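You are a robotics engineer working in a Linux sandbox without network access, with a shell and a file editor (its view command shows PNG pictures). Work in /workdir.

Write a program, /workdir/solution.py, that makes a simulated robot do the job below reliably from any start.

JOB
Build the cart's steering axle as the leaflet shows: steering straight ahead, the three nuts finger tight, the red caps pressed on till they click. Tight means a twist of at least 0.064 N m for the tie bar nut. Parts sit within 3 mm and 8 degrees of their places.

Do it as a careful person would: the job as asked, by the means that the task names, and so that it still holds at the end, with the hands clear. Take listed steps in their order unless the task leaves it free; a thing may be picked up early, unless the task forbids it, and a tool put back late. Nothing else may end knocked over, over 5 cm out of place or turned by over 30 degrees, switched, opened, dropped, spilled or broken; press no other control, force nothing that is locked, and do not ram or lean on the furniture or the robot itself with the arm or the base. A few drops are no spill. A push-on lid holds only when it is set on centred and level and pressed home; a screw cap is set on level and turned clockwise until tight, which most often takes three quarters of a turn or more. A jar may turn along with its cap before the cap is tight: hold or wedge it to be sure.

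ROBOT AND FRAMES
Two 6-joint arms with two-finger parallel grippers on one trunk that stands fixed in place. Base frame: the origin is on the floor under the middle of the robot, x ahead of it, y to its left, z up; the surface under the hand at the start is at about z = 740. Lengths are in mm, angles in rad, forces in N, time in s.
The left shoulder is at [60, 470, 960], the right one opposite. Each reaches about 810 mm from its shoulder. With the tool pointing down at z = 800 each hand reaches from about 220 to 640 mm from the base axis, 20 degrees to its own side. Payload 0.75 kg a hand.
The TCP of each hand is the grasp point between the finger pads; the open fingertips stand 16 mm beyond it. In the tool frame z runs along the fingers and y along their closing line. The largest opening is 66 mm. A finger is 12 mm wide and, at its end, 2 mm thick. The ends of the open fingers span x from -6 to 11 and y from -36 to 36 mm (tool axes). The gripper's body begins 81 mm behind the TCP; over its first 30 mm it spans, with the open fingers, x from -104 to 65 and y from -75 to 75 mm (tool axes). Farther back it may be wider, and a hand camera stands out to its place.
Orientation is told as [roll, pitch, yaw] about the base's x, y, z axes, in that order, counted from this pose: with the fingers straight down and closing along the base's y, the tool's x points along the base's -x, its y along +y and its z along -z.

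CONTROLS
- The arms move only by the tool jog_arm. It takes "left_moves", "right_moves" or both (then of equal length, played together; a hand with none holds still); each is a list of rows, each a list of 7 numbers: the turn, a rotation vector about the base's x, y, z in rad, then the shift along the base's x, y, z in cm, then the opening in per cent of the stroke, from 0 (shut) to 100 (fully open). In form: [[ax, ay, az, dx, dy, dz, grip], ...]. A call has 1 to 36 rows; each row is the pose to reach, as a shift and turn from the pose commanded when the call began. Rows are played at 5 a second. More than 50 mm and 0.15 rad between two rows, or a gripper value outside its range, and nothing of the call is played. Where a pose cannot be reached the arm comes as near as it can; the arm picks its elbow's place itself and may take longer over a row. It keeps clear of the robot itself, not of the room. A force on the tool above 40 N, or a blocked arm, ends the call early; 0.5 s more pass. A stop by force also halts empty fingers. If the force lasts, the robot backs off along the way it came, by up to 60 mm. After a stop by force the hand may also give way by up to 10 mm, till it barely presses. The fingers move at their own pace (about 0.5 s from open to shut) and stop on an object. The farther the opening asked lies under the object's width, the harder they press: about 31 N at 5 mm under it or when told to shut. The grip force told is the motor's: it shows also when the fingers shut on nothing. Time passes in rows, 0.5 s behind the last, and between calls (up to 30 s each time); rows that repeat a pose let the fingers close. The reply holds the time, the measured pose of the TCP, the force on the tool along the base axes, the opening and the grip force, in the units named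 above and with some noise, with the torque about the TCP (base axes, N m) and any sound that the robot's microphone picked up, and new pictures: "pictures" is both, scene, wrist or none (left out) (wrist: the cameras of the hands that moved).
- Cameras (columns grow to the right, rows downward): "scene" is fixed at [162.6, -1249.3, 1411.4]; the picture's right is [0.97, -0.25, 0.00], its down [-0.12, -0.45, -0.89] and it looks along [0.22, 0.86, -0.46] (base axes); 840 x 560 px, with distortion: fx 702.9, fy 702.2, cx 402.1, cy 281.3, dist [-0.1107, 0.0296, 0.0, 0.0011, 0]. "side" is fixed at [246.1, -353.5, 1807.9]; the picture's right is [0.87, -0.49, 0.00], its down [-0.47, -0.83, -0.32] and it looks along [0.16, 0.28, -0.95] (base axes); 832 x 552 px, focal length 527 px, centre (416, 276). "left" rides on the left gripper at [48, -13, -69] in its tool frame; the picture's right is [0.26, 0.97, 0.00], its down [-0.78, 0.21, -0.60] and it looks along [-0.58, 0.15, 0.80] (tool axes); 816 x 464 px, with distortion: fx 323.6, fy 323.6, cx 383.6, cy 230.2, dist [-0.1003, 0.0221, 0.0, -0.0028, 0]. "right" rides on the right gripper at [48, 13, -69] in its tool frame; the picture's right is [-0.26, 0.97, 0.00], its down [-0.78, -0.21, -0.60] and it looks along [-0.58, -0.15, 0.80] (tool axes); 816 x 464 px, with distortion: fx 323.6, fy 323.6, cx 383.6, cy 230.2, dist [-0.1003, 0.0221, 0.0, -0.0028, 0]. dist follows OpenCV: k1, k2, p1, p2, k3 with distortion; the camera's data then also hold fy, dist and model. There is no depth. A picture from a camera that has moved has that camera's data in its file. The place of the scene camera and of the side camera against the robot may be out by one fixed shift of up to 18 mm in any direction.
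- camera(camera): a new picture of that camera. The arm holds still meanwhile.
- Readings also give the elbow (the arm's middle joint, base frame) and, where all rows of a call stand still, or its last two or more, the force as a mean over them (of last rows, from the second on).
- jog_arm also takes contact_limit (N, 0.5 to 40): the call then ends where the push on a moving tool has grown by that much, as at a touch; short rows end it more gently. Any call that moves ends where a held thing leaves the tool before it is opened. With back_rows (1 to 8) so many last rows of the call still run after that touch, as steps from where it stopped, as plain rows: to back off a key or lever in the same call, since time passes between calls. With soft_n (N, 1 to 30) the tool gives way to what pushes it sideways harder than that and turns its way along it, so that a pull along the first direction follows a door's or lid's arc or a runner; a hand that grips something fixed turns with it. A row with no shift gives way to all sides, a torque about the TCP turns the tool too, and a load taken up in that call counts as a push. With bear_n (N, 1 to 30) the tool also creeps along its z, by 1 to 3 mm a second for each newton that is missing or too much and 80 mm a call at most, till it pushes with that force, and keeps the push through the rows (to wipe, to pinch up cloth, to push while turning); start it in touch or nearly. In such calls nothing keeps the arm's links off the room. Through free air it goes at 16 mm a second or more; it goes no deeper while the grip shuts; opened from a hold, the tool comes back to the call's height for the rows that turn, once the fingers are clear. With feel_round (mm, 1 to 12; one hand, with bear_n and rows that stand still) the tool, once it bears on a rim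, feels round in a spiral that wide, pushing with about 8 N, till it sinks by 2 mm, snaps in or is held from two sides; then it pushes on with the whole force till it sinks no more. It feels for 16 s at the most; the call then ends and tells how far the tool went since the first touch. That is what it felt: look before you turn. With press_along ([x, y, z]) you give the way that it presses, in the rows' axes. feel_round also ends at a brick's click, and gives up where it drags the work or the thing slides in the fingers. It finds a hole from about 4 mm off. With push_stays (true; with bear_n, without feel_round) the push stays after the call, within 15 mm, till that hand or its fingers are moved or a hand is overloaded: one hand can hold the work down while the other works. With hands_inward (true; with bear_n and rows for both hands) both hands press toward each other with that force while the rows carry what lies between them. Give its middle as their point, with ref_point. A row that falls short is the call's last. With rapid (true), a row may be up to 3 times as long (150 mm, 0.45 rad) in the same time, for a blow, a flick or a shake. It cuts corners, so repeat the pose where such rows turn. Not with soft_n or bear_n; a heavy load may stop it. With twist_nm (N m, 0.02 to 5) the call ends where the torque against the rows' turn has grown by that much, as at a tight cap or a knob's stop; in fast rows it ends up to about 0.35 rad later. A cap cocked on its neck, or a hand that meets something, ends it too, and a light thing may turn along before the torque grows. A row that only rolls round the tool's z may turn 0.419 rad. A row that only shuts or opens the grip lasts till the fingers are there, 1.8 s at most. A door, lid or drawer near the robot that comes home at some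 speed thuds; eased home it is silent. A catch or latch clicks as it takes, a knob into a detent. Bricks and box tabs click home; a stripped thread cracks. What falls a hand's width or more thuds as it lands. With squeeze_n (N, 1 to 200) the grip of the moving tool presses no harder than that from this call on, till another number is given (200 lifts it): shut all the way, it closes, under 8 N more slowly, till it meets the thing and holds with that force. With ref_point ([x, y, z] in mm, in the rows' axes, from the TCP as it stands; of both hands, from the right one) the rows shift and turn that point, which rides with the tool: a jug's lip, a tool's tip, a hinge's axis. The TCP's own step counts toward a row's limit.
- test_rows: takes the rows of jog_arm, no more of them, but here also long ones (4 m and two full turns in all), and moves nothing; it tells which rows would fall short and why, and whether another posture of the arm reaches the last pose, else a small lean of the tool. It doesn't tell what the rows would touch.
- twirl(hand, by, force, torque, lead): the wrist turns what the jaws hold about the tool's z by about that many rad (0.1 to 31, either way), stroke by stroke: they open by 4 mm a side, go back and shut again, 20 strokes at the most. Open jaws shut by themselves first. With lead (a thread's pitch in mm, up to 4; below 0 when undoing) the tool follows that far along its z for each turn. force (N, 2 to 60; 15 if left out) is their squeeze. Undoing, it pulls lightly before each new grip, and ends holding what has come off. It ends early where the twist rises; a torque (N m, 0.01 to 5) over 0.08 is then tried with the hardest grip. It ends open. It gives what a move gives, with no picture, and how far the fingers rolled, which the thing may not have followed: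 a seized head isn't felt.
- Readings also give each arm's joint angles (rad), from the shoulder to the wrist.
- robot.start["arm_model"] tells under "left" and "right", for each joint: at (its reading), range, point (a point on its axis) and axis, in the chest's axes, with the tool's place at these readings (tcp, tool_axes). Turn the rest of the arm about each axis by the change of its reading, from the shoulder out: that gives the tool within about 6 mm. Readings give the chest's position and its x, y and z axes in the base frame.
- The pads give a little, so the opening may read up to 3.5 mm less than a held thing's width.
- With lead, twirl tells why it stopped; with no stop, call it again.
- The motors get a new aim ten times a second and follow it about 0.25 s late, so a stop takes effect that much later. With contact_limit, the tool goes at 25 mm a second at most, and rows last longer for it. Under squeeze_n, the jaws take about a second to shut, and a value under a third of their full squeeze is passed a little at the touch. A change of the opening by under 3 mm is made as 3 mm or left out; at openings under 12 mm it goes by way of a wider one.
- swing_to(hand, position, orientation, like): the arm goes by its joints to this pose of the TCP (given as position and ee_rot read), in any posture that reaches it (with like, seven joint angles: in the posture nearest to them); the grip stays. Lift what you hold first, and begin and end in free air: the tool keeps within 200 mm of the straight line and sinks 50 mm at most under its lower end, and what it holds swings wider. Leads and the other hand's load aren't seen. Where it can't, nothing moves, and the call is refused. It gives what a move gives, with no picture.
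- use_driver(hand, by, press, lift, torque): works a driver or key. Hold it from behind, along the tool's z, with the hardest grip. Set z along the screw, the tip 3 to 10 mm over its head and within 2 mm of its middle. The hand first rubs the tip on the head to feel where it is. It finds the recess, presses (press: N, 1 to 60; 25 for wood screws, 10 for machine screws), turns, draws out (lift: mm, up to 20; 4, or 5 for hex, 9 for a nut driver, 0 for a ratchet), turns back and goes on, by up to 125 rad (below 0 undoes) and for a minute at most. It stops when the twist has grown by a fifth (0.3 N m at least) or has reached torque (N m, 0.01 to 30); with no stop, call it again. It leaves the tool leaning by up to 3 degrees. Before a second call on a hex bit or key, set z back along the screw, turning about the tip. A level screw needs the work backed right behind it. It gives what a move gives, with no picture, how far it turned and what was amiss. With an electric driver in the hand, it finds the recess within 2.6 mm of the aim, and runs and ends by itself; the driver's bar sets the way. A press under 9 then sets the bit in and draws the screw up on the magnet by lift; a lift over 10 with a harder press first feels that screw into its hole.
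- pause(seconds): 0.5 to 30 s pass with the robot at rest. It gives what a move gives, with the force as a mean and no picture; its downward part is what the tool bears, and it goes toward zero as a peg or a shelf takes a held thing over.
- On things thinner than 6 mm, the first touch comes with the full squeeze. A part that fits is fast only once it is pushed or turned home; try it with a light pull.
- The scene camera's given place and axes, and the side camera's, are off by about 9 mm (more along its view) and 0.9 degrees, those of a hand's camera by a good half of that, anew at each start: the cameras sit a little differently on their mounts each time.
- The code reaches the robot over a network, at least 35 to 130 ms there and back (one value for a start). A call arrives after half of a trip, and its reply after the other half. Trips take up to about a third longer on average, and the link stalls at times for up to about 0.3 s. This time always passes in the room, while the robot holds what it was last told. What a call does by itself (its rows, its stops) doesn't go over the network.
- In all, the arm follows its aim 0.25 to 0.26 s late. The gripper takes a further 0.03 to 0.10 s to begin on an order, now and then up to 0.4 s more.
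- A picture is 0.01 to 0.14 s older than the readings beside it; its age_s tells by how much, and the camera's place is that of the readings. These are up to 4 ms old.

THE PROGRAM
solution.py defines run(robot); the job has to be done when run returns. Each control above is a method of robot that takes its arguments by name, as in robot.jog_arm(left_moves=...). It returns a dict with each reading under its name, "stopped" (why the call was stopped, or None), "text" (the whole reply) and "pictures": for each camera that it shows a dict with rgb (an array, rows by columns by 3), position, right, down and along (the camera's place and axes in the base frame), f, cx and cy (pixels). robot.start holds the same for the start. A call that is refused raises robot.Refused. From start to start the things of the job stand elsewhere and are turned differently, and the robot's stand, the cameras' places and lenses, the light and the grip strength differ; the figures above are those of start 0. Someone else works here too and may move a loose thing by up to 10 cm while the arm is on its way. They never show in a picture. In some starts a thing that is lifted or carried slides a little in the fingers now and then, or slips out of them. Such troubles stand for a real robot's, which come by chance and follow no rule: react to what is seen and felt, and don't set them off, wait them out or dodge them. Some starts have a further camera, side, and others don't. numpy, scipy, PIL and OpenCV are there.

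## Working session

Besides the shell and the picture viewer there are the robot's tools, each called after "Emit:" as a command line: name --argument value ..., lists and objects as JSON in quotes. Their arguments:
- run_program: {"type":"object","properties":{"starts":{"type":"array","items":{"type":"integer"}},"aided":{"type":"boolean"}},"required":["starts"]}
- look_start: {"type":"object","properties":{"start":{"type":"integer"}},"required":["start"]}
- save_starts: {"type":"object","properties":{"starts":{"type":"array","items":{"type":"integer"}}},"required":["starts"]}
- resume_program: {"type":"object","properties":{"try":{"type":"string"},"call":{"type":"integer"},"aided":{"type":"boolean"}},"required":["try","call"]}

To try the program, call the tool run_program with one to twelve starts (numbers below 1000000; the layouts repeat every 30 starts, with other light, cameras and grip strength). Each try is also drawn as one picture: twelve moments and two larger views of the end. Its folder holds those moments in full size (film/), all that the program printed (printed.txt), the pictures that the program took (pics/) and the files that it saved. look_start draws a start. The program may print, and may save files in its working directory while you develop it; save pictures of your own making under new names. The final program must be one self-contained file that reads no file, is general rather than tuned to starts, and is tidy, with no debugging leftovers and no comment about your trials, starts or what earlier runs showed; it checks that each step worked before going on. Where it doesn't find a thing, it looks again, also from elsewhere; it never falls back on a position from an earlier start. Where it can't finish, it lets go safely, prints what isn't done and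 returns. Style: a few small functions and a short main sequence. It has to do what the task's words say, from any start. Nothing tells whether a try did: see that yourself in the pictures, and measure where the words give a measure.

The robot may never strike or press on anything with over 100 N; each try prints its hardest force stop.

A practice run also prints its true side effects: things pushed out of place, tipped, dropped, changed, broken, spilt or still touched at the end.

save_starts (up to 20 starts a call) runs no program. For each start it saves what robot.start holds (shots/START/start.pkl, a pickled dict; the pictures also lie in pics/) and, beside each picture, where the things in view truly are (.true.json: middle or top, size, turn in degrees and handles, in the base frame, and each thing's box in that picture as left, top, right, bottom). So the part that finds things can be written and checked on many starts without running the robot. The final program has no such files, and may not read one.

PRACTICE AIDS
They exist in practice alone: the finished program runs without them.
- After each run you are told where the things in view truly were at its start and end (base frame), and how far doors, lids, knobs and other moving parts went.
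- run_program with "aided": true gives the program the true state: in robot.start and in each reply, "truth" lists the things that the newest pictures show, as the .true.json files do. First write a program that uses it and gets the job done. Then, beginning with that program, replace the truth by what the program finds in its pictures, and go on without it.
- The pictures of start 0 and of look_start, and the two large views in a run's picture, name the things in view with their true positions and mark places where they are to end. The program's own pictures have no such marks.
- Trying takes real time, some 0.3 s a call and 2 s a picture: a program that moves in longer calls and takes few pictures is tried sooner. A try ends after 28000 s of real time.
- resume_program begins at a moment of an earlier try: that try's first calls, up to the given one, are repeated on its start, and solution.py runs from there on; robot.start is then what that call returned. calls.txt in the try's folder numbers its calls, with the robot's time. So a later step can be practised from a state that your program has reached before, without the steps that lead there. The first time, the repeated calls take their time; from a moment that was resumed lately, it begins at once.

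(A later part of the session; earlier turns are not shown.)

```bash
cd /workdir && cat src/c_view.py src/d_arm.py src/e_calibration.py
```

```text
# ---------------------------------------------------------------- pictures

class View:
    """A hand camera's picture, with the camera's pose and the fingers that stand in it."""

    def __init__(self, picture, q, opening, mount):
        self.rgb, self.q, self.opening, self.mount = picture['rgb'], q, opening, mount
        self.camera, self.tool, self.fingers, self.gain = None, None, [], None
        self.focal = np.array([picture['f'], picture.get('fy', picture['f'])])
        self.centre = np.array([picture['cx'], picture['cy']]) - 0.5
        self.dist = np.array(picture.get('dist', np.zeros(5)), float)
        self.smooth = cv2.GaussianBlur(self.rgb, (0, 0), 0.9)

    @property
    def eye(self):
        return self.camera[:3, 3]

    def flat(self, points, camera=None):
        """Undistorted picture coordinates of points."""
        seen = carry(inverse(self.camera if camera is None else camera), points)
        return seen[..., :2] / np.maximum(seen[..., 2:], 1.0)

    def distort(self, flat):
        k1, k2, p1, p2, k3 = self.dist
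        x, y = flat[..., 0], flat[..., 1]
        r = np.minimum(x * x + y * y, 3.5)
        gain = 1 + r * (k1 + r * (k2 + r * k3))
        bent = np.stack([x * gain + 2 * p1 * x * y + p2 * (r + 2 * x * x),
                         y * gain + 2 * p2 * x * y + p1 * (r + 2 * y * y)], -1)
        return bent * self.focal + self.centre

    def pixels(self, points):
        return self.distort(self.flat(points))

    def inside(self, pixels, margin=2):
        return ((pixels >= margin) & (pixels <= np.array(self.rgb.shape[1::-1]) - 1 - margin)).all(-1)

    def aims_near(self, place):
        return angle_between(place - self.eye, self.tool[:3, :3] @ (-0.25, 0, 0.96)) < 0.45

    def rays(self, flat):
        return unit(np.c_[flat, np.ones(len(flat))] @ self.camera[:3, :3].T)

    def linear(self):
        return (8000 * cv2.GaussianBlur((self.rgb * self.balance() / 200) ** 1.6, (0, 0), 0.7)).clip(0, 65535).astype('u2')

    def signal(self, colour, pixels):
        """At a grid of pixels, a value that falls at the outline of things of this colour."""
        return SIGNALS[colour][0](*self.sample(self.linear, pixels).transpose(2, 0, 1) / 8000)

    def colours(self, pixels):
        """The balanced red, green and blue at a grid of pixels."""
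        return (self.sample(self.smooth, pixels) * self.balance()).transpose(2, 0, 1)

    def balance(self):
        """The gains that give the wood its usual colour."""
        if self.gain is None:
            flat = np.mgrid[-1.2:1.3:0.06, -0.7:0.7:0.05].reshape(2, -1).T
            flat = flat[self.inside(self.distort(flat))]
            met = cast(self.eye, self.rays(flat), [(JIG[:2], np.eye(4))] + self.fingers)[1]
            wood = 'board' if (met == 'board').sum() > 60 else 'table'
            u, v = self.distort(flat[met == wood]).astype(int).T
            colours = self.rgb[v, u].astype('f4')
            lit = colours[colours[:, 1] >= np.median(colours[:, 1])] if len(colours) > 30 else [WOOD_COLOURS[wood]]
            self.gain = (WOOD_COLOURS[wood] / np.maximum(np.median(lit, 0), 20)).astype('f4')
        return self.gain

    def edges(self, solids, T, scene, reach):
        """Looks for a body's silhouette within so many pixels of where it is expected.

        Gives the visible silhouette points in the body's frame, their normals and the edges' places
        in undistorted coordinates, and whether an edge was found.
        """
        eye = carry(inverse(T), self.eye)
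        outlines = [solid.outline(eye) for solid in solids]
        own, tangents = (np.vstack([outline[i] for outline in outlines]) for i in (0, 1))
        colours = np.repeat([solid.colour for solid in solids], [len(outline[0]) for outline in outlines])
        points, pixel = carry(T, own), 1 / self.focal[0]
        flat = self.flat(points)
        along = unit(self.flat(carry(T, own + 0.1 * tangents)) - flat)
        normals = np.c_[-along[:, 1], along[:, 0]]
        keep = self.inside(self.distort(flat), 4) & np.isin(colours, [*SIGNALS, *GLOSSY]) & (norm(flat, axis=1) < 1.8)
        own, points, flat, along, normals, colours = (a[keep] for a in (own, points, flat, along, normals, colours))
        probes = np.vstack([flat + normals * pixel * d for d in (-0.3, 1.0, 3.0)])
        far, met = (a.reshape(3, -1) for a in cast(self.eye, self.rays(probes), scene + self.fingers))
        distance = norm(points - self.eye, axis=1)
        keep = (far[0] > distance - np.where(np.isin(colours, GLOSSY), 1.7, 4)) & (met[0] == colours) & (far[1:] > distance - 12).all(0)
        colours = np.array([signal_for(colour, set(behind)) for colour, *behind in zip(colours, *met[1:])], 'U8')
        keep &= colours != ''
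        own, flat, along, normals, colours = (a[keep] for a in (own, flat, along, normals, colours))
        steps = np.arange(-reach - 1.5, reach + 1.6, 0.5)
        offset, found = np.zeros(len(own)), np.zeros(len(own), bool)
        for colour in set(colours):
            rows = np.flatnonzero(colours == colour)
            line = flat[rows, None] + normals[rows, None] * steps[:, None] * pixel
            profile = np.mean([self.signal(colour, self.distort(line + along[rows, None] * d * pixel)) for d in (-1, 0, 1)], 0)
            offset[rows], found[rows] = steepest_fall(profile, steps, reach)
        return own, normals, flat + normals * offset[:, None] * pixel, found

    @staticmethod
    def sample(image, pixels):
        u, v = pixels.astype('f4').transpose(2, 0, 1)
        return cv2.remap(image, u, v, cv2.INTER_LINEAR, borderMode=cv2.BORDER_REPLICATE)

    def misses(self, edges, T, camera=None):
        """How many pixels the found edges lie from the body's outline at this pose."""
        own, normals, places, found = edges
        return ((self.flat(carry(T, own), camera) - places) * normals).sum(1)[found] * self.focal[0]


def signal_for(colour, backgrounds):
    """The name of the signal that shows the outline of a colour against these backgrounds, if there is one."""
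    return next((name for name in [colour] + ['any'] * (colour in GLOSSY) if name in SIGNALS and backgrounds <= SIGNALS[name][1]), '')


def steepest_fall(profiles, steps, reach):
    """Where each profile falls most steeply, with a liking for the middle, and whether that is an edge."""
    fall, at = profiles[:, :-4] - profiles[:, 4:], steps[2:-2]
    rows = np.arange(len(fall))
    peaks = (fall[:, 1:-1] >= fall[:, :-2]) & (fall[:, 1:-1] > fall[:, 2:])
    best = 1 + (fall[:, 1:-1] * peaks / (1 + (at[1:-1] / reach) ** 2)).argmax(1)
    a, b, c = (fall[rows, best + i] for i in (-1, 0, 1))
    fine = np.clip(0.5 * (a - c) / np.minimum(a - 2 * b + c, -1e-6), -1, 1)
    return at[best] + 0.5 * fine, peaks[rows, best - 1] & (b > 1)


def solve(misses, start, mean, spread, scale, rounds=3):
    """Robust least squares on pixel misses, with a Gaussian prior. Gives the values and their covariance."""
    values, steps = np.array(start, float), np.diag(np.minimum(spread, 1.0) * 0.01)
    base = misses(values)
    slope = np.array([(misses(values + step) - base) / step.sum() for step in steps]).reshape(len(values), -1).T
    for _ in range(rounds):
        miss = base + slope @ (values - start)
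        weight = 1 / (1 + (miss / scale) ** 2) ** 2 / max(scale, 1.0) ** 2 / 2
        covariance = np.linalg.inv(slope.T @ (slope * weight[:, None]) + np.diag(spread ** -2.0))
        values = values - covariance @ (slope.T @ (weight * miss) + (values - mean) / spread ** 2)
    return values, covariance

# ---------------------------------------------------------------- the arms

UPPER_ARM, FOREARM, HAND = 305.94, 300.0, 200.0
LOWEST = np.array([-2.9, -1.2, 0.45, -1.9, 0.35, -2.9])
HIGHEST = np.array([2.9, 1.39, 2.7, 1.9, 2.1, 2.9])
FRICTION = np.array([1.5, 12.0, 5.5, 2.0, 2.5, 1.5]) / 1000
SAG = np.array([0, 12.0, 5.0, 0, 5.0, 0]) / 1000
STROKE = 66.0


def forward(q):
    """The tool's pose from the shoulder at one set of joint angles, or at many."""
    waist, lift, bend, twist, pitch, roll = q.T[..., None]
    upper = turn(Z * waist) @ turn(Y * lift)
    forearm = upper @ turn(Y * bend)
    tool = forearm @ turn(Z * twist) @ turn(Y * pitch) @ turn(Z * roll)
    return pose(upper[..., 2] * UPPER_ARM + forearm[..., 2] * FOREARM + tool[..., 2] * HAND, tool)


def backward(T):
    """The joint angles for one tool pose from the shoulder, or for many."""
    x, y, z = np.moveaxis(T[..., :3, 3] - HAND * T[..., :3, 2], -1, 0)
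    waist = np.arctan2(y, x)
    bend = np.arccos(np.clip((x * x + y * y + z * z - UPPER_ARM ** 2 - FOREARM ** 2) / (2 * UPPER_ARM * FOREARM), -1, 0.93))
    lift = np.arctan2(np.hypot(x, y), z) - np.arctan2(FOREARM * np.sin(bend), UPPER_ARM + FOREARM * np.cos(bend))
    forearm = Rotation.from_euler('ZY', np.stack([waist, lift + bend], -1).reshape(-1, 2)).as_matrix()
    M = np.swapaxes(forearm, -1, -2).reshape(T[..., :3, :3].shape) @ T[..., :3, :3]
    return np.stack([waist, lift, bend, np.arctan2(M[..., 1, 2], M[..., 0, 2]), np.arccos(np.clip(M[..., 2, 2], -1, 1)),
                     np.arctan2(M[..., 2, 1], -M[..., 2, 0])], -1)


def gap(T, goal):
    """The shift and the turn from a pose to a goal."""
    return np.r_[goal[:3, 3] - T[:3, 3], turn_of(goal[:3, :3] @ T[:3, :3].T)]


def hand_points(width):
    """Points on the outside of a hand that is this far open, in the tool's frame."""
    return np.vstack([BODY_SKIN] + [(FINGER_SKIN + Y * width / 2) * (1, side, 1) for side in FINGERS])


def clears_deck(q):
    """Whether the hand keeps off the deck on which the arms stand."""
    points = carry(forward(q), hand_points(50))
    return ((points[..., 0] > 125) | (points[..., 2] > -104)).all(-1)


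class Arm:
    """An arm with its camera. Its errors are the shoulder's place and the offsets of joints, fingers and camera."""

    def __init__(self, robot, hand):
        self.robot, self.hand, self.side = robot, hand, 1 if hand == 'left' else -1
        self.mounted = np.add(robot.start['chest position'], robot.start['arm_model'][hand]['point'][1])
        self.errors = np.r_[self.mounted - (430, 0, 752), np.zeros(15)]
        self.width, self.slack, self.lead, self.parked = STROKE, np.zeros(6), -SAG, False
        self.load, self.held, self.clicked, self.aims, self.shunned = None, None, False, [], []
        self.read(robot.start)
        self.mount = self.look().mount
        self.anchor()

    def read(self, reply):
        self.reply, self.opening = reply, reply[self.hand + '_opening']
        self.clicked |= any(sound in str(reply.get('heard')) for sound in ('snap', 'click'))
        rotation = Rotation.from_euler('xyz', reply[self.hand + '_ee_rot']).as_matrix() @ DOWN
        self.told = pose(reply[self.hand + '_position'], rotation)
        self.q = backward(shifted(self.told, -self.mounted))

    def anchor(self):
        """Commands the pose in which the arm stands as a whole, so that the rows that follow count from it exactly."""
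        self.command = self.q + self.lead + FRICTION * self.slack
        T = shifted(forward(self.command), self.mounted)
        orientation = Rotation.from_matrix(T[:3, :3] @ DOWN).as_euler('xyz')
        with contextlib.suppress(self.robot.Refused):
            self.read(self.robot.swing_to(hand=self.hand, position=T[:3, 3].tolist(), orientation=orientation.tolist(),
                                          like=self.reply[self.hand + '_joint angles']))

    @property
    def shoulder(self):
        return self.errors[:3]

    @property
    def push(self):
        """The upward force on the tool."""
        return self.reply[self.hand + '_force'][2]

    @property
    def carried(self):
        return self.tool() @ self.held

    def holds(self, width):
        return width - 4 < self.opening < width + 3

    def tool(self, q=None, errors=None):
        """The tool's true pose."""
        errors = self.errors if errors is None else errors
        return shifted(forward((self.q if q is None else q) + errors[3:9]), errors[:3]) @ pose(errors[9:12])

    def joints(self, T):
        """The readings at which the tool truly has this pose."""
        return backward(pose(-self.shoulder) @ T @ pose(-self.errors[9:12])) - self.errors[3:9]

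    def reaches(self, T):
        q = self.joints(T)
        return ((q > LOWEST) & (q < HIGHEST)).all(-1) & clears_deck(q)

    def dislike(self, tools):
        """How much these poses resemble those of attempts that have failed."""
        return sum(np.exp(-norm((tools - T)[:, :2, 3] / 30, axis=1) ** 2 - norm((tools - T)[:, :3, :3] / 0.45, axis=(1, 2)) ** 2)
                   for T in self.shunned)

    def slope(self, held):
        """How a held frame shifts and turns with each joint."""
        now = self.tool() @ held
        return np.array([gap(now, self.tool(self.q + step) @ held) for step in np.eye(6) * 1e-4]).T * 1e4

    def camera(self, view, errors=None):
        errors = self.errors if errors is None else errors
        return self.tool(view.q, errors) @ view.mount @ nudge(errors[12:])

    def place_view(self, view):
        view.camera, view.tool = self.camera(view), self.tool(view.q)
        view.fingers = [(FINGERS[side], view.tool @ pose(Y * side * view.opening / 2)) for side in FINGERS]

    def hand_points(self, width=None):
        """Points on the outside of the hand and of what it holds, in the tool's frame."""
        points = hand_points(self.width if width is None else width)
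        return points if self.load is None else np.vstack([points, carry(self.held, self.load.kind.skin)])

    def look(self):
        """The picture of the last reply, or else a new one."""
        if self.hand not in self.reply['pictures']:
            self.play([self.command], pictures='wrist')
        picture = self.reply['pictures'][self.hand]
        axes = Rotation.from_matrix(np.array([picture['right'], picture['down'], picture['along']]).T).as_matrix()
        view = View(picture, self.q, self.opening, inverse(self.told) @ pose(picture['position'], axes))
        self.place_view(view)
        return view

    def play(self, commands, **options):
        """Plays joint commands as rows."""
        start = forward(self.command)
        return self.send([gap(start, forward(command)) for command in commands], commands[-1], **options)

    def roll(self, by, shift=0 * Z, step=0.4, **options):
        """Rolls the hand round its own axis, while it creeps by a shift."""
        start, shares = forward(self.command), np.linspace(0, 1, int(max(abs(by) / step, norm(shift) / 1.8)) + 2)[1:]
        end, self.slack[5] = shifted(start @ pose(rotation=turn(Z * by)), shift), np.sign(by)
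        return self.send(np.outer(shares, np.r_[shift, by * start[:3, 2]]), backward(end), **options)

    def send(self, steps, command, **options):
        """Plays shifts and turns that end at a joint command. Tells whether nothing stopped them."""
        rows = [[*step[3:], *step[:3] / 10, 100 * self.width / STROKE] for step in steps]
        self.read(self.robot.jog_arm(**{self.hand + '_moves': np.array(rows).tolist()}, **options))
        self.command, self.parked = command, False
        whole = not self.reply['stopped'] and not any('out of reach' in key for key in self.reply)
        if not whole:
            self.anchor()
        return whole

    def follow(self, path, picture=False, touch=False):
        """Moves through joint readings. The commands lead by the friction, and by the sag as it was last seen in free air."""
        commands, last = [self.command], self.q
        for q in path:
            self.slack, last = np.clip(self.slack + (q - last) / 0.001, -1, 1), q
            command = q + self.lead + FRICTION * self.slack
            poses = forward(np.linspace(commands[-1], command, 7))
            steps = 6 * np.array([gap(a, b) for a, b in zip(poses, poses[1:])])
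            count = int(max(norm(steps[:, :3], axis=1).max() / 45, norm(steps[:, 3:], axis=1).max() / 0.135)) + 1
            commands += list(np.linspace(commands[-1], command, count + 1)[1:])
        commands = commands[1:]
        while len(commands) > 22:
            if not self.play(commands[:22]):
                return False
            commands = commands[22:]
        whole = self.play(commands + commands[-1:], **({'pictures': 'wrist'} if picture else {}))
        if not touch:
            self.lead = self.command - self.q - FRICTION * self.slack
        return whole

    def line(self, start, goal, step):
        """Joint readings along a straight line."""
        way = gap(start, goal)
        shares = np.linspace(0, 1, int(max(norm(way[:3]) / step, norm(way[3:]) / 0.1)) + 2)[1:]
        return [self.joints(pose(start[:3, 3] + way[:3] * s, turn(way[3:] * s) @ start[:3, :3])) for s in shares]

    def slide(self, goal, step=10.0, **options):
        return self.follow(self.line(self.tool(), goal, step), **options)

    def trim(self, goal, held=np.eye(4), tolerance=0.6, tries=3, touch=False):
        """Brings a held frame over its goal by small moves, mostly of the wrist, which has little friction."""
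        weights, costs = np.diag([10, 10, 2, 60, 60, 200.0]), np.diag([40, 400, 400, 40, 40, 40.0])
        for _ in range(tries):
            miss = gap(self.tool() @ held, goal)
            if norm(miss[:2]) < tolerance and abs(miss[2]) < 1.5 and abs(miss[5]) < tolerance / 60:
                break
            slope = weights @ self.slope(held)
            step = np.linalg.solve(slope.T @ slope + costs ** 2, slope.T @ weights @ miss)
            self.follow([self.q + 0.85 * step], touch=touch)

    def bear(self, force):
        """Bears straight down on what the hand touches."""
        self.play([self.command] * 12, bear_n=force, press_along=[0, 0, -1])

    def rise(self, height, **options):
        return self.slide(shifted(self.tool(), Z * height), **options)

    def grip(self, width, **options):
        self.width = float(np.clip(width, 0, STROKE))
        self.play([self.command] * 4, **options)

# ---------------------------------------------------------------- finding the jig and the arms' errors

ERROR_SPREAD = np.array([30, 30, 10] + [0.06] + [0.04] * 5 + [0.6] * 3 + [5] * 3 + [0.008] * 3)


def find_beam(view):
    """Where the beam's dark shape lies in a picture: how well it matches, and its pose."""
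    cell, half = 3.0, 110
    ground = (np.mgrid[-half:half + 1, -half:half + 1] * cell).reshape(2, -1).T
    points = np.c_[ground, np.full(len(ground), 12.0)]
    pixels = view.pixels(points)
    seen = view.inside(pixels) & np.isinf(cast(view.eye, unit(points - view.eye), view.fingers)[0])
    dark = TESTS['black'](*view.colours(pixels.reshape(2 * half + 1, -1, 2))) > 0
    image, best = ((dark - 0.1) * seen.reshape(dark.shape)).astype('f4'), (0, None)
    for yaw in np.arange(-0.3, 0.31, 0.04):
        ahead, y = ((np.mgrid[-66:67, -70:71] * cell).transpose(1, 2, 0) @ turn(Z * yaw)[:2, :2]).transpose(2, 0, 1)
        x, y = abs(ahead), abs(y)
        tube, tabs = (x < 13) & (y < 165), (x > 15) & (x < 50) & (abs(y - 85) < 16)
        around = (x < 60) & (y < 195) & ((x > 25) | (y > 180)) & ((x > 54) | (abs(y - 85) > 26))
        bar = (abs(ahead - 152) < 25) & (y < 150)
        shape = (tube + 2.0 * tabs - 0.5 * around + 0.4 * bar).astype('f4')
        scores = cv2.filter2D(image, -1, shape, borderType=cv2.BORDER_CONSTANT) / shape.clip(0).sum()
        if scores.max() > best[0]:
            best = scores.max(), pose((*ground[scores.argmax()], 0), turn(Z * yaw))
    return best


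def fit_errors(arm, views, prior, reaches):
    """Fits the arm's errors to the edges of the jig and of its own fingers. Gives the share that fits in each view."""
    for reach in reaches:
        found = []
        for view in views:
            arm.place_view(view)
            scene = [(JIG, np.eye(4))]
            view_reach = reach if view is views[-1] or reach < 4 else 4
            found.append((view.edges(JIG, np.eye(4), scene, view_reach),
                          [view.edges(solids[:1], T, scene, 1.5 * view_reach) for solids, T in view.fingers]))

        def misses(errors):
            parts = []
            for view, (jig, tips) in zip(views, found):
                camera, tool = arm.camera(view, errors), arm.tool(view.q, errors)
                parts.append(view.misses(jig, np.eye(4), camera))
                parts += [0.4 * view.misses(tip, tool @ pose(Y * side * view.opening / 2), camera) for side, tip in zip(FINGERS, tips)]
            return np.concatenate(parts)
        arm.errors = solve(misses, arm.errors, prior, ERROR_SPREAD, max(reach / 3, 0.6), 5)[0]
    for view in views:
        arm.place_view(view)
    return np.array([(abs(view.misses(jig, np.eye(4))) < 1.2).sum() / max(len(jig[0]), 50) for view, (jig, _) in zip(views, found)])
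```

```bash
cd /workdir && cat src/f_finding.py
```

```text
# ---------------------------------------------------------------- finding the parts

class Part:
    def __init__(self, kind, T):
        self.kind, self.pose, self.seat, self.fast = kind, T, None, False

    @property
    def middle(self):
        return carry(self.pose, self.kind.middle)

    @property
    def tilt(self):
        return angle_between(self.pose[:3, 2], Z)


def disc(radius):
    return cv2.getStructuringElement(cv2.MORPH_ELLIPSE, (2 * max(1, round(radius)) + 1,) * 2)


class Relief:
    """The height of a scene over a grid."""
    CELL, CORNER, SHAPE = 1.5, np.array([-260.0, -760.0]), (500, 1014)

    def __init__(self, scene, base=None):
        self.heights = np.full(self.SHAPE, TABLE_TOP, 'f4') if base is None else base.heights.copy()
        self.grown = {0: self.heights}
        for solids, T in scene:
            for solid in solids:
                cells = self.cells(carry(T, solid.corners))
                region = tuple(slice(low, high + 1) for low, high in zip(cells.min(1), cells.max(1)))
                ground = np.mgrid[region].reshape(2, -1).T * self.CELL + self.CORNER
                eye = np.r_[ground.mean(0), 1e5]
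                rays = unit(np.c_[ground, np.zeros(len(ground))] - eye)
                tops = eye[2] + rays[:, 2] * cast(eye, rays, [([solid], T)])[0]
                self.heights[region] = np.maximum(self.heights[region], tops.reshape(self.heights[region].shape))

    def cells(self, points):
        cells = ((points[..., :2] - self.CORNER) / self.CELL).round().astype(int)
        return np.moveaxis(cells.clip(0, np.array(self.SHAPE) - 1), -1, 0)

    def under(self, points, margin=0):
        """The greatest height within a margin of each point."""
        if margin not in self.grown:
            self.grown[margin] = cv2.dilate(self.heights, disc(margin / self.CELL))
        return self.grown[margin][tuple(self.cells(points))]

    def clearance(self, points, margin=0):
        return (points[..., 2] - self.under(points, margin)).min(-1)


JIG_RELIEF = Relief([(JIG[1:], np.eye(4))])
SCREEN = np.mgrid[-1.5:1.6:0.024, -0.8:0.8:0.024].transpose(1, 2, 0)


class Patch:
    """The piece of a picture round a place, as evidence for colours: 1 for, -1 against, 0 if explained or hidden."""
    SIZE = 101

    def __init__(self, view, middle, radius, scene):
        self.eye, self.distance, self.scale = view.eye, norm(middle - view.eye), (self.SIZE - 1) / 2 / radius
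        self.axes = righting(view.eye - middle)
        grid = (np.mgrid[:self.SIZE, :self.SIZE].reshape(2, -1).T - self.SIZE // 2) / self.scale
        points = middle + grid @ self.axes[:2]
        far, met = cast(view.eye, unit(points - view.eye), scene + view.fingers)
        self.far, self.met = (a.reshape(self.SIZE, -1) for a in (far, met))
        pixels = view.pixels(points).reshape(self.SIZE, -1, 2)
        self.inside = view.inside(pixels) & (norm(view.flat(points), axis=1) < 1.8).reshape(self.SIZE, -1)
        self.stretch = norm(points - view.eye, axis=1).reshape(self.SIZE, -1) / self.distance
        self.channels, self.images, self.wood = view.colours(pixels), {}, np.isin(self.met, list(WOOD_COLOURS))
        around = self.channels[:, self.wood & self.inside & (self.channels[0] > 50)]
        self.hue = np.median(around / around[0], 1) if around.shape[1] > 1000 else None

    def judged(self, colour):
        """The channels as a colour's test needs them: evened for glare and shade on the wood round about, which it may resemble."""
        if self.hue is None or colour not in WOOD_HUES:
            return self.channels
        channels = self.channels * (WOOD_HUES[colour] / self.hue).clip(0.8, 1.35)[:, None, None]
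        mirrored = (colour in ('white', 'rim')) & ndimage.binary_erosion(self.wood, iterations=3)
        return channels * np.where(mirrored, (90 / channels[0].clip(20)).clip(1), 1)

    def evidence(self, colour):
        if colour not in self.images:
            image = TESTS[colour](*self.judged(colour)).clip(-1, 1)
            alike = np.isin(self.met, [colour, 'paper', 'hand', 'mirror', ''] + LOOKALIKES.get(colour, []))
            image = np.where(cv2.dilate(alike.astype('u1'), disc(1.5 * self.scale)), image.clip(None, 0), image)
            closed = cv2.morphologyEx((image > 0).astype('u1'), cv2.MORPH_CLOSE, disc(self.scale * (6 if colour == 'brass' else 1)))
            image = np.where(ndimage.binary_fill_holes(closed), image.clip(0.7), image)
            self.images[colour] = cv2.GaussianBlur(image.astype('f4'), (0, 0), 0.8)
        return self.images[colour]

    def project(self, points):
        """The cells that points fall on, and whether they can be seen."""
        local = (points - self.eye) @ self.axes.T
        cells = (local[..., :2] * (self.distance * self.scale / (-local[..., 2:]).clip(1)) + self.SIZE / 2).astype(int)
        within = ((cells >= 0) & (cells < self.SIZE)).all(-1)
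        cells = tuple(np.moveaxis(cells.clip(0, self.SIZE - 1), -1, 0))
        return cells, within & self.inside[cells] & (self.far[cells] > self.stretch[cells] * -local[..., 2] - 8)

    def vote(self, colour, points, areas):
        """The evidence over the area that each set of surface patches covers, and that area."""
        cells, seen = self.project(points)
        covered = (areas @ self.axes[2]).clip(0)
        if colour in ('white', 'rim'):
            covered *= (unit(areas)[..., 2] * 2 + (0.7 if colour == 'white' else -0.3)).clip(0, 1)
        return (self.evidence(colour)[cells] * seen * covered).sum(-1), (covered * np.where(seen, 1, 0.3)).sum(-1)


def agreement(kind, poses, patches):
    """For each pose, the area over which the pictures agree with a part's colours less that where they do not, and its area."""
    total = np.zeros((2, len(poses)))
    for colour, points, areas in kind.marks:
        points, areas = carry(poses, points), areas @ np.swapaxes(poses[:, :3, :3], 1, 2)
        total += np.sum([patch.vote(colour, points, areas) for patch in patches], 0)
    return total


def posed(kind, middles, rotations):
    return pose(middles - rotations @ kind.middle, rotations)


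def rested(kind, poses, relief):
    return shifted(poses, -relief.clearance(carry(poses, kind.skin))[..., None] * Z)


def search(kind, guess, spread, tilts, patches, relief):
    """The pose near a guessed middle, at rest with about one of these tilts, that agrees best with the pictures."""
    random, count = np.random.default_rng(0), 500 if kind.turns > 1 else 2500
    first, last = random.uniform(-np.pi, np.pi, (2, count)) * (0.07 if kind is LEAFLET else 1)
    rotations = Rotation.from_euler('ZYZ', np.c_[first, random.choice(tilts, count), last]).as_matrix()
    poses = rested(kind, posed(kind, guess + random.normal(0, spread / 2, (count, 3)), rotations), relief)
    shift, angle, free = spread / 3, 0.35, Z if len(tilts) == 1 else 1
    for _ in range(9):
        overlap, area = agreement(kind, poses, patches)
        afloat = abs(relief.clearance(carry(poses, kind.skin)))
        best = poses[np.argsort(0.025 * afloat.clip(0, 8) * area.mean() - overlap)[:20]]
        shift, angle, children = shift * 0.7, angle * 0.72, best[(random.random(200) ** 2 * 20).astype(int)]
        middles = carry(children, [kind.middle])[:, 0] + random.normal(0, shift, (200, 3)) * (1, 1, 0.5)
        children = posed(kind, middles, turn(random.normal(0, angle, (200, 3)) * free) @ children[:, :3, :3])
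        floating = 0 if len(tilts) == 1 else 80
        poses = np.concatenate([best, children[:floating], rested(kind, children[floating:], relief)])
    return best[0]


def fit_edges(bodies, views, scene, spread, reaches):
    """Fits the values that place some bodies to their edges. Gives the values and the share of the edges that fits."""
    values = np.zeros(len(spread))
    for reach in reaches:
        placed = bodies(values)
        edges = [(view, rank, view.edges(*body, scene + placed, reach)) for view in views for rank, body in enumerate(placed)]

        def misses(values):
            placed = bodies(values)
            return np.concatenate([view.misses(found, placed[rank][1]) for view, rank, found in edges])
        values = solve(misses, values, 0, np.maximum(spread, 1e-4), max(reach / 3, 0.6), 5)[0]
    return values, np.exp(-misses(values) ** 2).sum() / max(sum(len(found[0]) for *_, found in edges), 12)


def refine(kind, T, views, scene, spread, reaches, frame=None):
    """Fits a part's pose, free by a spread of shifts and turns in a frame. Gives it and the share of its edges that fits."""
    frame = pose(carry(T, kind.middle)) if frame is None else frame
    own = inverse(frame) @ T
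    change, share = fit_edges(lambda six: [(kind.solids, frame @ nudge(six) @ own)], views, scene, spread, reaches)
    return frame @ nudge(change) @ own, share


def flipped(kind, T):
    return T @ pose(Z * kind.height, turn(X * np.pi))


def hollowness(T, views):
    """How much darker the middle of a cap's lower face looks than its rim, in the views that show that face."""
    values = []
    for view in views:
        if unit(T[:3, 3] - view.eye) @ T[:3, 2] > 0.25:
            rings = np.array([np.c_[circle(0, 0, radius), np.zeros(32)] for radius in (4.5, 8.6)])
            inner, outer = view.colours(view.pixels(carry(T, rings)))[0]
            values.append(1 - np.percentile(inner, 25) / max(np.median(outer), 1))
    return values


def shows_nylon(T, views):
    """Whether a nut's top face has a ring that is greener than the brass inside and outside of it."""
    offsets, best = np.mgrid[-1.5:1.6:0.3, -1.5:1.6:0.3, 0:1].reshape(3, -1, 1).transpose(1, 2, 0), 0
    rings = np.vstack([np.c_[circle(0, 0, radius, 24), np.full(24, NUT.height)] + offsets for radius in (2.9, 4.3, 5.6)])
    for view in views:
        if unit(view.eye - T[:3, 3]) @ T[:3, 2] > 0.45:
            colours = view.sample(view.rgb, view.pixels(carry(T, rings))) * view.balance() + 3
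            inner, ring, outer = np.split(colours[..., 1] / colours[..., 0], 3)
            best = max(best, np.median(ring - np.maximum(inner, outer), 1).max())
    return best > 0.033


def right_way_round(kind, T, views):
    """Settles which end of a round part is which."""
    other = flipped(kind, T)
    if kind is CAP:
        votes = [value - 0.2 for value in hollowness(T, views)] + [0.2 - value for value in hollowness(other, views)]
        return T if sum(votes) >= 0 else other
    return other if kind.even and T[2, 2] < 0 else T


def squared(kind, T):
    """The same pose of a round part with its y axis level, or of the tie bar with its ends as they are fitted."""
    if kind is TIE_BAR:
        return T @ pose(rotation=turn(Z * np.pi * (T[0, 0] < 0)))
    return T @ pose(rotation=turn(Z * np.arctan2(T[2, 1], T[2, 0] + 1e-6))) if kind.turns > 6 else T


def propped(kind, T, relief):
    """Whether there is something that a part at this pose could lean on."""
    points = carry(T, kind.skin)
    return relief.under(points, 3).max() - relief.under(points).min() > 2 and kind is not TIE_BAR


def locate(kind, guess, spread, views, scene, relief):
    """A part's pose near a guessed middle, how well it agrees with the pictures (up to 1) and how much of them it explains."""
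    patches, found = [Patch(view, guess, kind.radius + 1.5 * spread, scene) for view in views], []
    for tilts in kind.rests + [kind.slants]:
        level = len(tilts) == 1
        T = search(kind, guess, spread, tilts, patches, relief)
        spreads = [3, 3, 0.4, 0, 0, 0.3] if level else [3, 3, 1.5] + [3 / kind.radius] * 3
        T, share = refine(kind, T, views, scene, spreads, (5, 3, 2) if kind.turns > 1 else (12, 6, 3, 2))
        overlap, area = agreement(kind, T[None], patches)[:, 0]
        merit = max(overlap, 0) * (share + 0.3) * (1.1 if level else 1)
        if kind is NUT and T[2, 2] > 0.7:
            merit *= 2 if shows_nylon(T, views) else 0.5
        if level or propped(kind, T, relief):
            found.append((T, overlap / max(area, 1), merit))
        if found[0][1] < -0.3:
            break
    T, score, merit = max(found, key=lambda entry: entry[2])
    return squared(kind, right_way_round(kind, T, views)), score, merit


def sightings(colour, height, views, scene):
    """The places, most telling first, where the pictures show a colour that the scene does not explain."""
    heat = np.zeros(np.array(Relief.SHAPE) // 4 + 1)
    flat = np.mgrid[-1.5:1.6:0.008, -0.8:0.8:0.008].transpose(1, 2, 0)
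    for view in views:
        pixels = view.distort(flat)
        shown = flat[(TESTS[colour](*view.colours(pixels)) > 0.3) & view.inside(pixels)]
        rays = view.rays(shown)
        far, keep = cast(view.eye, rays, scene + view.fingers)[0], True
        for aside in circle(0, 0, 0.01, 4):
            keep &= np.isin(cast(view.eye, view.rays(shown + aside), scene + view.fingers)[1], ['board', 'table']) & (far < 480)
        points = view.eye + rays[keep] * (far[keep] + height / rays[keep, 2])[:, None]
        own = np.zeros_like(heat)
        np.add.at(own, tuple(JIG_RELIEF.cells(points) // 4), (far[keep] * 0.008) ** 2)
        heat += np.sqrt(ndimage.gaussian_filter(own, 4 if colour == 'black' else 1.2))
    peaks = np.argwhere((heat == ndimage.maximum_filter(heat, 5)) & (heat > 1))
    places = (peaks[np.argsort(-heat[tuple(peaks.T)])] * 4 + 1.5) * Relief.CELL + Relief.CORNER
    places = places[(places[:, 0] > -186) & (abs(places[:, 1] + 40) < 600)]
    return np.c_[places, JIG_RELIEF.under(places) + height]


def best_views(views, place, scene, count):
    """The nearest views that show a place, from different sides."""
    def shows(view):
        around = place + 10 * np.array([Z, X, -X, Y, -Y])
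        far = cast(view.eye, unit(around + 6 * Z - view.eye), scene + view.fingers)[0]
        return view.inside(view.pixels(around), 5).all() and (far > norm(place - view.eye) - 30).sum() >= 4
    left, chosen = [view for view in views if shows(view)], []
    while left and len(chosen) < count:
        chosen.append(min(left, key=lambda view: norm(view.eye - place) + sum(
            300 * max(0, 0.5 - angle_between(view.eye - place, other.eye - place)) for other in chosen)))
        left.remove(chosen[-1])
    return chosen


class Bench:
    """The jig and the parts that have been found."""
    WANTED = [(TIE_BAR, 1), (YOKE, 1), (LEFT_KNUCKLE, 1), (RIGHT_KNUCKLE, 1), (DRAWBAR_PIN, 1), (CAP, 3), (SPACER, 3),
              (WASHER, 3), (COLLAR, 3), (NUT, 3)]

    def __init__(self, arms):
        self.arms, self.views, self.beam, self.lost = arms, [], Part(BEAM, np.eye(4)), np.zeros(3)
        self.parts = [Part(LEAFLET, pose((205, -80, 0)))]

    def of(self, kind):
        return [part for part in self.parts if part.kind is kind]

    @property
    def tied(self):
        return any(bar.seat for bar in self.of(TIE_BAR))

    def loose(self, kind):
        return [part for part in self.of(kind) if not part.seat]

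    def occupant(self, kind, seat):
        return next((part for part in self.of(kind) if part.seat and norm(part.pose[:3, 3] - seat.pose[:3, 3]) < 20), None)

    def nearest_arm(self, place):
        return min(self.arms, key=lambda arm: norm(place - arm.shoulder) + 25 * arm.parked)

    def strike_off(self, part):
        self.parts.remove(part)
        self.lost = part.middle * (1, 1, 0)

    def scene(self, without=None):
        carried = [without] + [arm.load for arm in self.arms]
        return [(JIG, np.eye(4))] + [(part.kind.solids, part.pose) for part in self.parts if part not in carried]

    def relief(self, without=None):
        return Relief(self.scene(without)[1:], JIG_RELIEF)

    def missing(self):
        return [kind for kind, count in self.WANTED if len(self.of(kind)) < count]

    def swing(self, link, angle):
        """Notes a link's angle, and with that the places of what rides on it or is tied to it."""
        fitted = [part for part in self.parts if part.seat]
        for part in fitted:
            if part is link or (self.tied and link.kind in LINKS and part.kind in LINKS):
                play = 0 if part is link else 0.02
                part.pose = pose(part.pose[:3, 3], turn(Z * np.clip(yaw_of(part.pose), angle - play, angle + play)))
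        for part in fitted:
            part.pose = pose(part.seat.pose[:3, 3], part.pose[:3, :3])

    @contextlib.contextmanager
    def swung(self, link, angle):
        """Supposes for a while that a link stands at an angle."""
        poses = [part.pose for part in self.parts]
        self.swing(link, angle)
        yield
        for part, T in zip(self.parts, poses):
            part.pose = T

    def likeliest_angle(self, view, link, sweep):
        """The angle of a link, within a sweep of the last known, at which the axle looks most like a picture."""
        moving = [part for part in self.parts if part.seat and (link in (part, part.seat.host) or self.tied and part.kind not in (COLLAR, CAP))]
        pixels = view.distort(SCREEN)
        shown, channels = view.inside(pixels), view.colours(pixels)
        rays = view.rays(SCREEN[shown])
        free = np.isinf(cast(view.eye, rays, view.fingers)[0])
        evidence = {colour: TESTS[colour](*channels)[shown][free].clip(-1, 1) for colour in ('black', 'brass', 'blue')}
        evidence |= dict.fromkeys([*WOODS, 'stand', 'white', 'red'], -evidence['black'])
        behind, ground = cast(view.eye, rays[free], [(JIG, np.eye(4))] + [(part.kind.solids, part.pose) for part in self.parts if part not in moving])

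        def likeness(angle):
            with self.swung(link, angle):
                far, met = cast(view.eye, rays[free], [(part.kind.solids, part.pose) for part in moving])
            met = np.where(far < behind, met, ground)
            return sum(values[met == colour].sum() for colour, values in evidence.items()) - 40 * abs(angle - now)
        now, count = yaw_of(link.pose), round(sweep / 0.05)
        rough = max(now + 0.05 * np.arange(-count, count + 1), key=likeness)
        return max(rough + np.array([-0.017, 0, 0.017]), key=likeness)

    def track(self, view, host, sweep=0.15):
        """Measures how a host has swung, if it is a link. Gives the shift by which this view sees the whole axle displaced."""
        if host.kind in LINKS:
            self.swing(host, self.likeliest_angle(view, host, sweep))
        angle = yaw_of(host.pose)

        def bodies(values):
            self.swing(host, angle + values[3])
            return [(part.kind.solids, shifted(part.pose, values[:3])) for part in [self.beam] + self.parts if part.seat or part is self.beam]
        scene = [(JIG[:1], np.eye(4))] + [(part.kind.solids, part.pose) for part in self.parts if not part.seat]
        values, share = fit_edges(bodies, [view], scene, [1, 1, 0.5, 0.05], (10, 5, 3, 2) if host.kind in LINKS else (5, 3, 2))
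        self.swing(host, angle + values[3])
        say('track', host.kind.name, round(share, 2), values[:3], round(np.degrees(angle + values[3]), 1))  # dev
        event('track', host.kind, shifted(host.pose, values[:3]), [view], self.parts, self.parts.index(host) if host in self.parts else -1)  # dev
        return values[:3]

    def identify(self, kinds, place, spread, views):
        """The part of one of these kinds that the views show best at a place, and how well they agree with it."""
        scene, relief = self.scene(), self.relief()
        views = best_views(views, place, scene, 3)
        if len(views) < 2:
            return None, -1
        T, score, _, kind = max(((*locate(kind, place, spread, views, scene, relief), kind) for kind in kinds), key=lambda entry: entry[2])
        say('identify', kind.name, place[:2].round(), carry(T, kind.middle).round(), round(score, 2), round(np.degrees(angle_between(T[:3, 2], Z))))  # dev
        on_leaflet = Relief(scene[1:2]).under(carry(T, kind.middle), 15) > TABLE_TOP
        return Part(kind, T), -1 if on_leaflet else score

    def admit(self, part):
        if part.kind in self.missing() and all(norm(part.middle - other.middle) > 10 for other in self.parts):
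            self.parts.append(part)

    def take_stock(self, views, kinds):
        """Looks in these views for the parts that are missing. Doubtful finds count only for want of better ones."""
        for kind in kinds:
            doubtful, spread = [], 40 if kind.turns == 1 else 30 if kind is DRAWBAR_PIN else 12
            places = [(np.add(place, kind.middle), 6) for place in {TIE_BAR: [BAR_REST], WASHER: PEGS}.get(kind, [])]
            if kind in self.missing():
                places += [(place, spread) for place in sightings(kind.colour, 30 if kind is DRAWBAR_PIN else 5, views, self.scene())[:8]]
            for place, spread in places:
                if kind in self.missing():
                    rivals = [rival for rival in self.missing() if rival is kind or (rival.colour == kind.colour and spread > 6)]
                    part, score = self.identify(rivals, place, spread, views)
                    if score > 0.45:
                        self.admit(part)
                    elif score > 0.15:
                        doubtful.append((score, part))
            for _, part in sorted(doubtful, key=lambda entry: -entry[0]):
                self.admit(part)

    def find_leaflet(self):
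        guess, scene = LEAFLET.middle + (240, -30, 0), self.scene()[:1]
        views = [best_views(self.views, np.array([225.0, y, 10.0]), scene, 2) for y in (-300, -150, 0, 150, 250)]
        patches = [Patch(view, guess * (1, 1, 0) - 70 * X, 400, scene) for view in dict.fromkeys(sum(views, []))]
        self.of(LEAFLET)[0].pose = search(LEAFLET, guess, 130, [0], patches, Relief([]))
```

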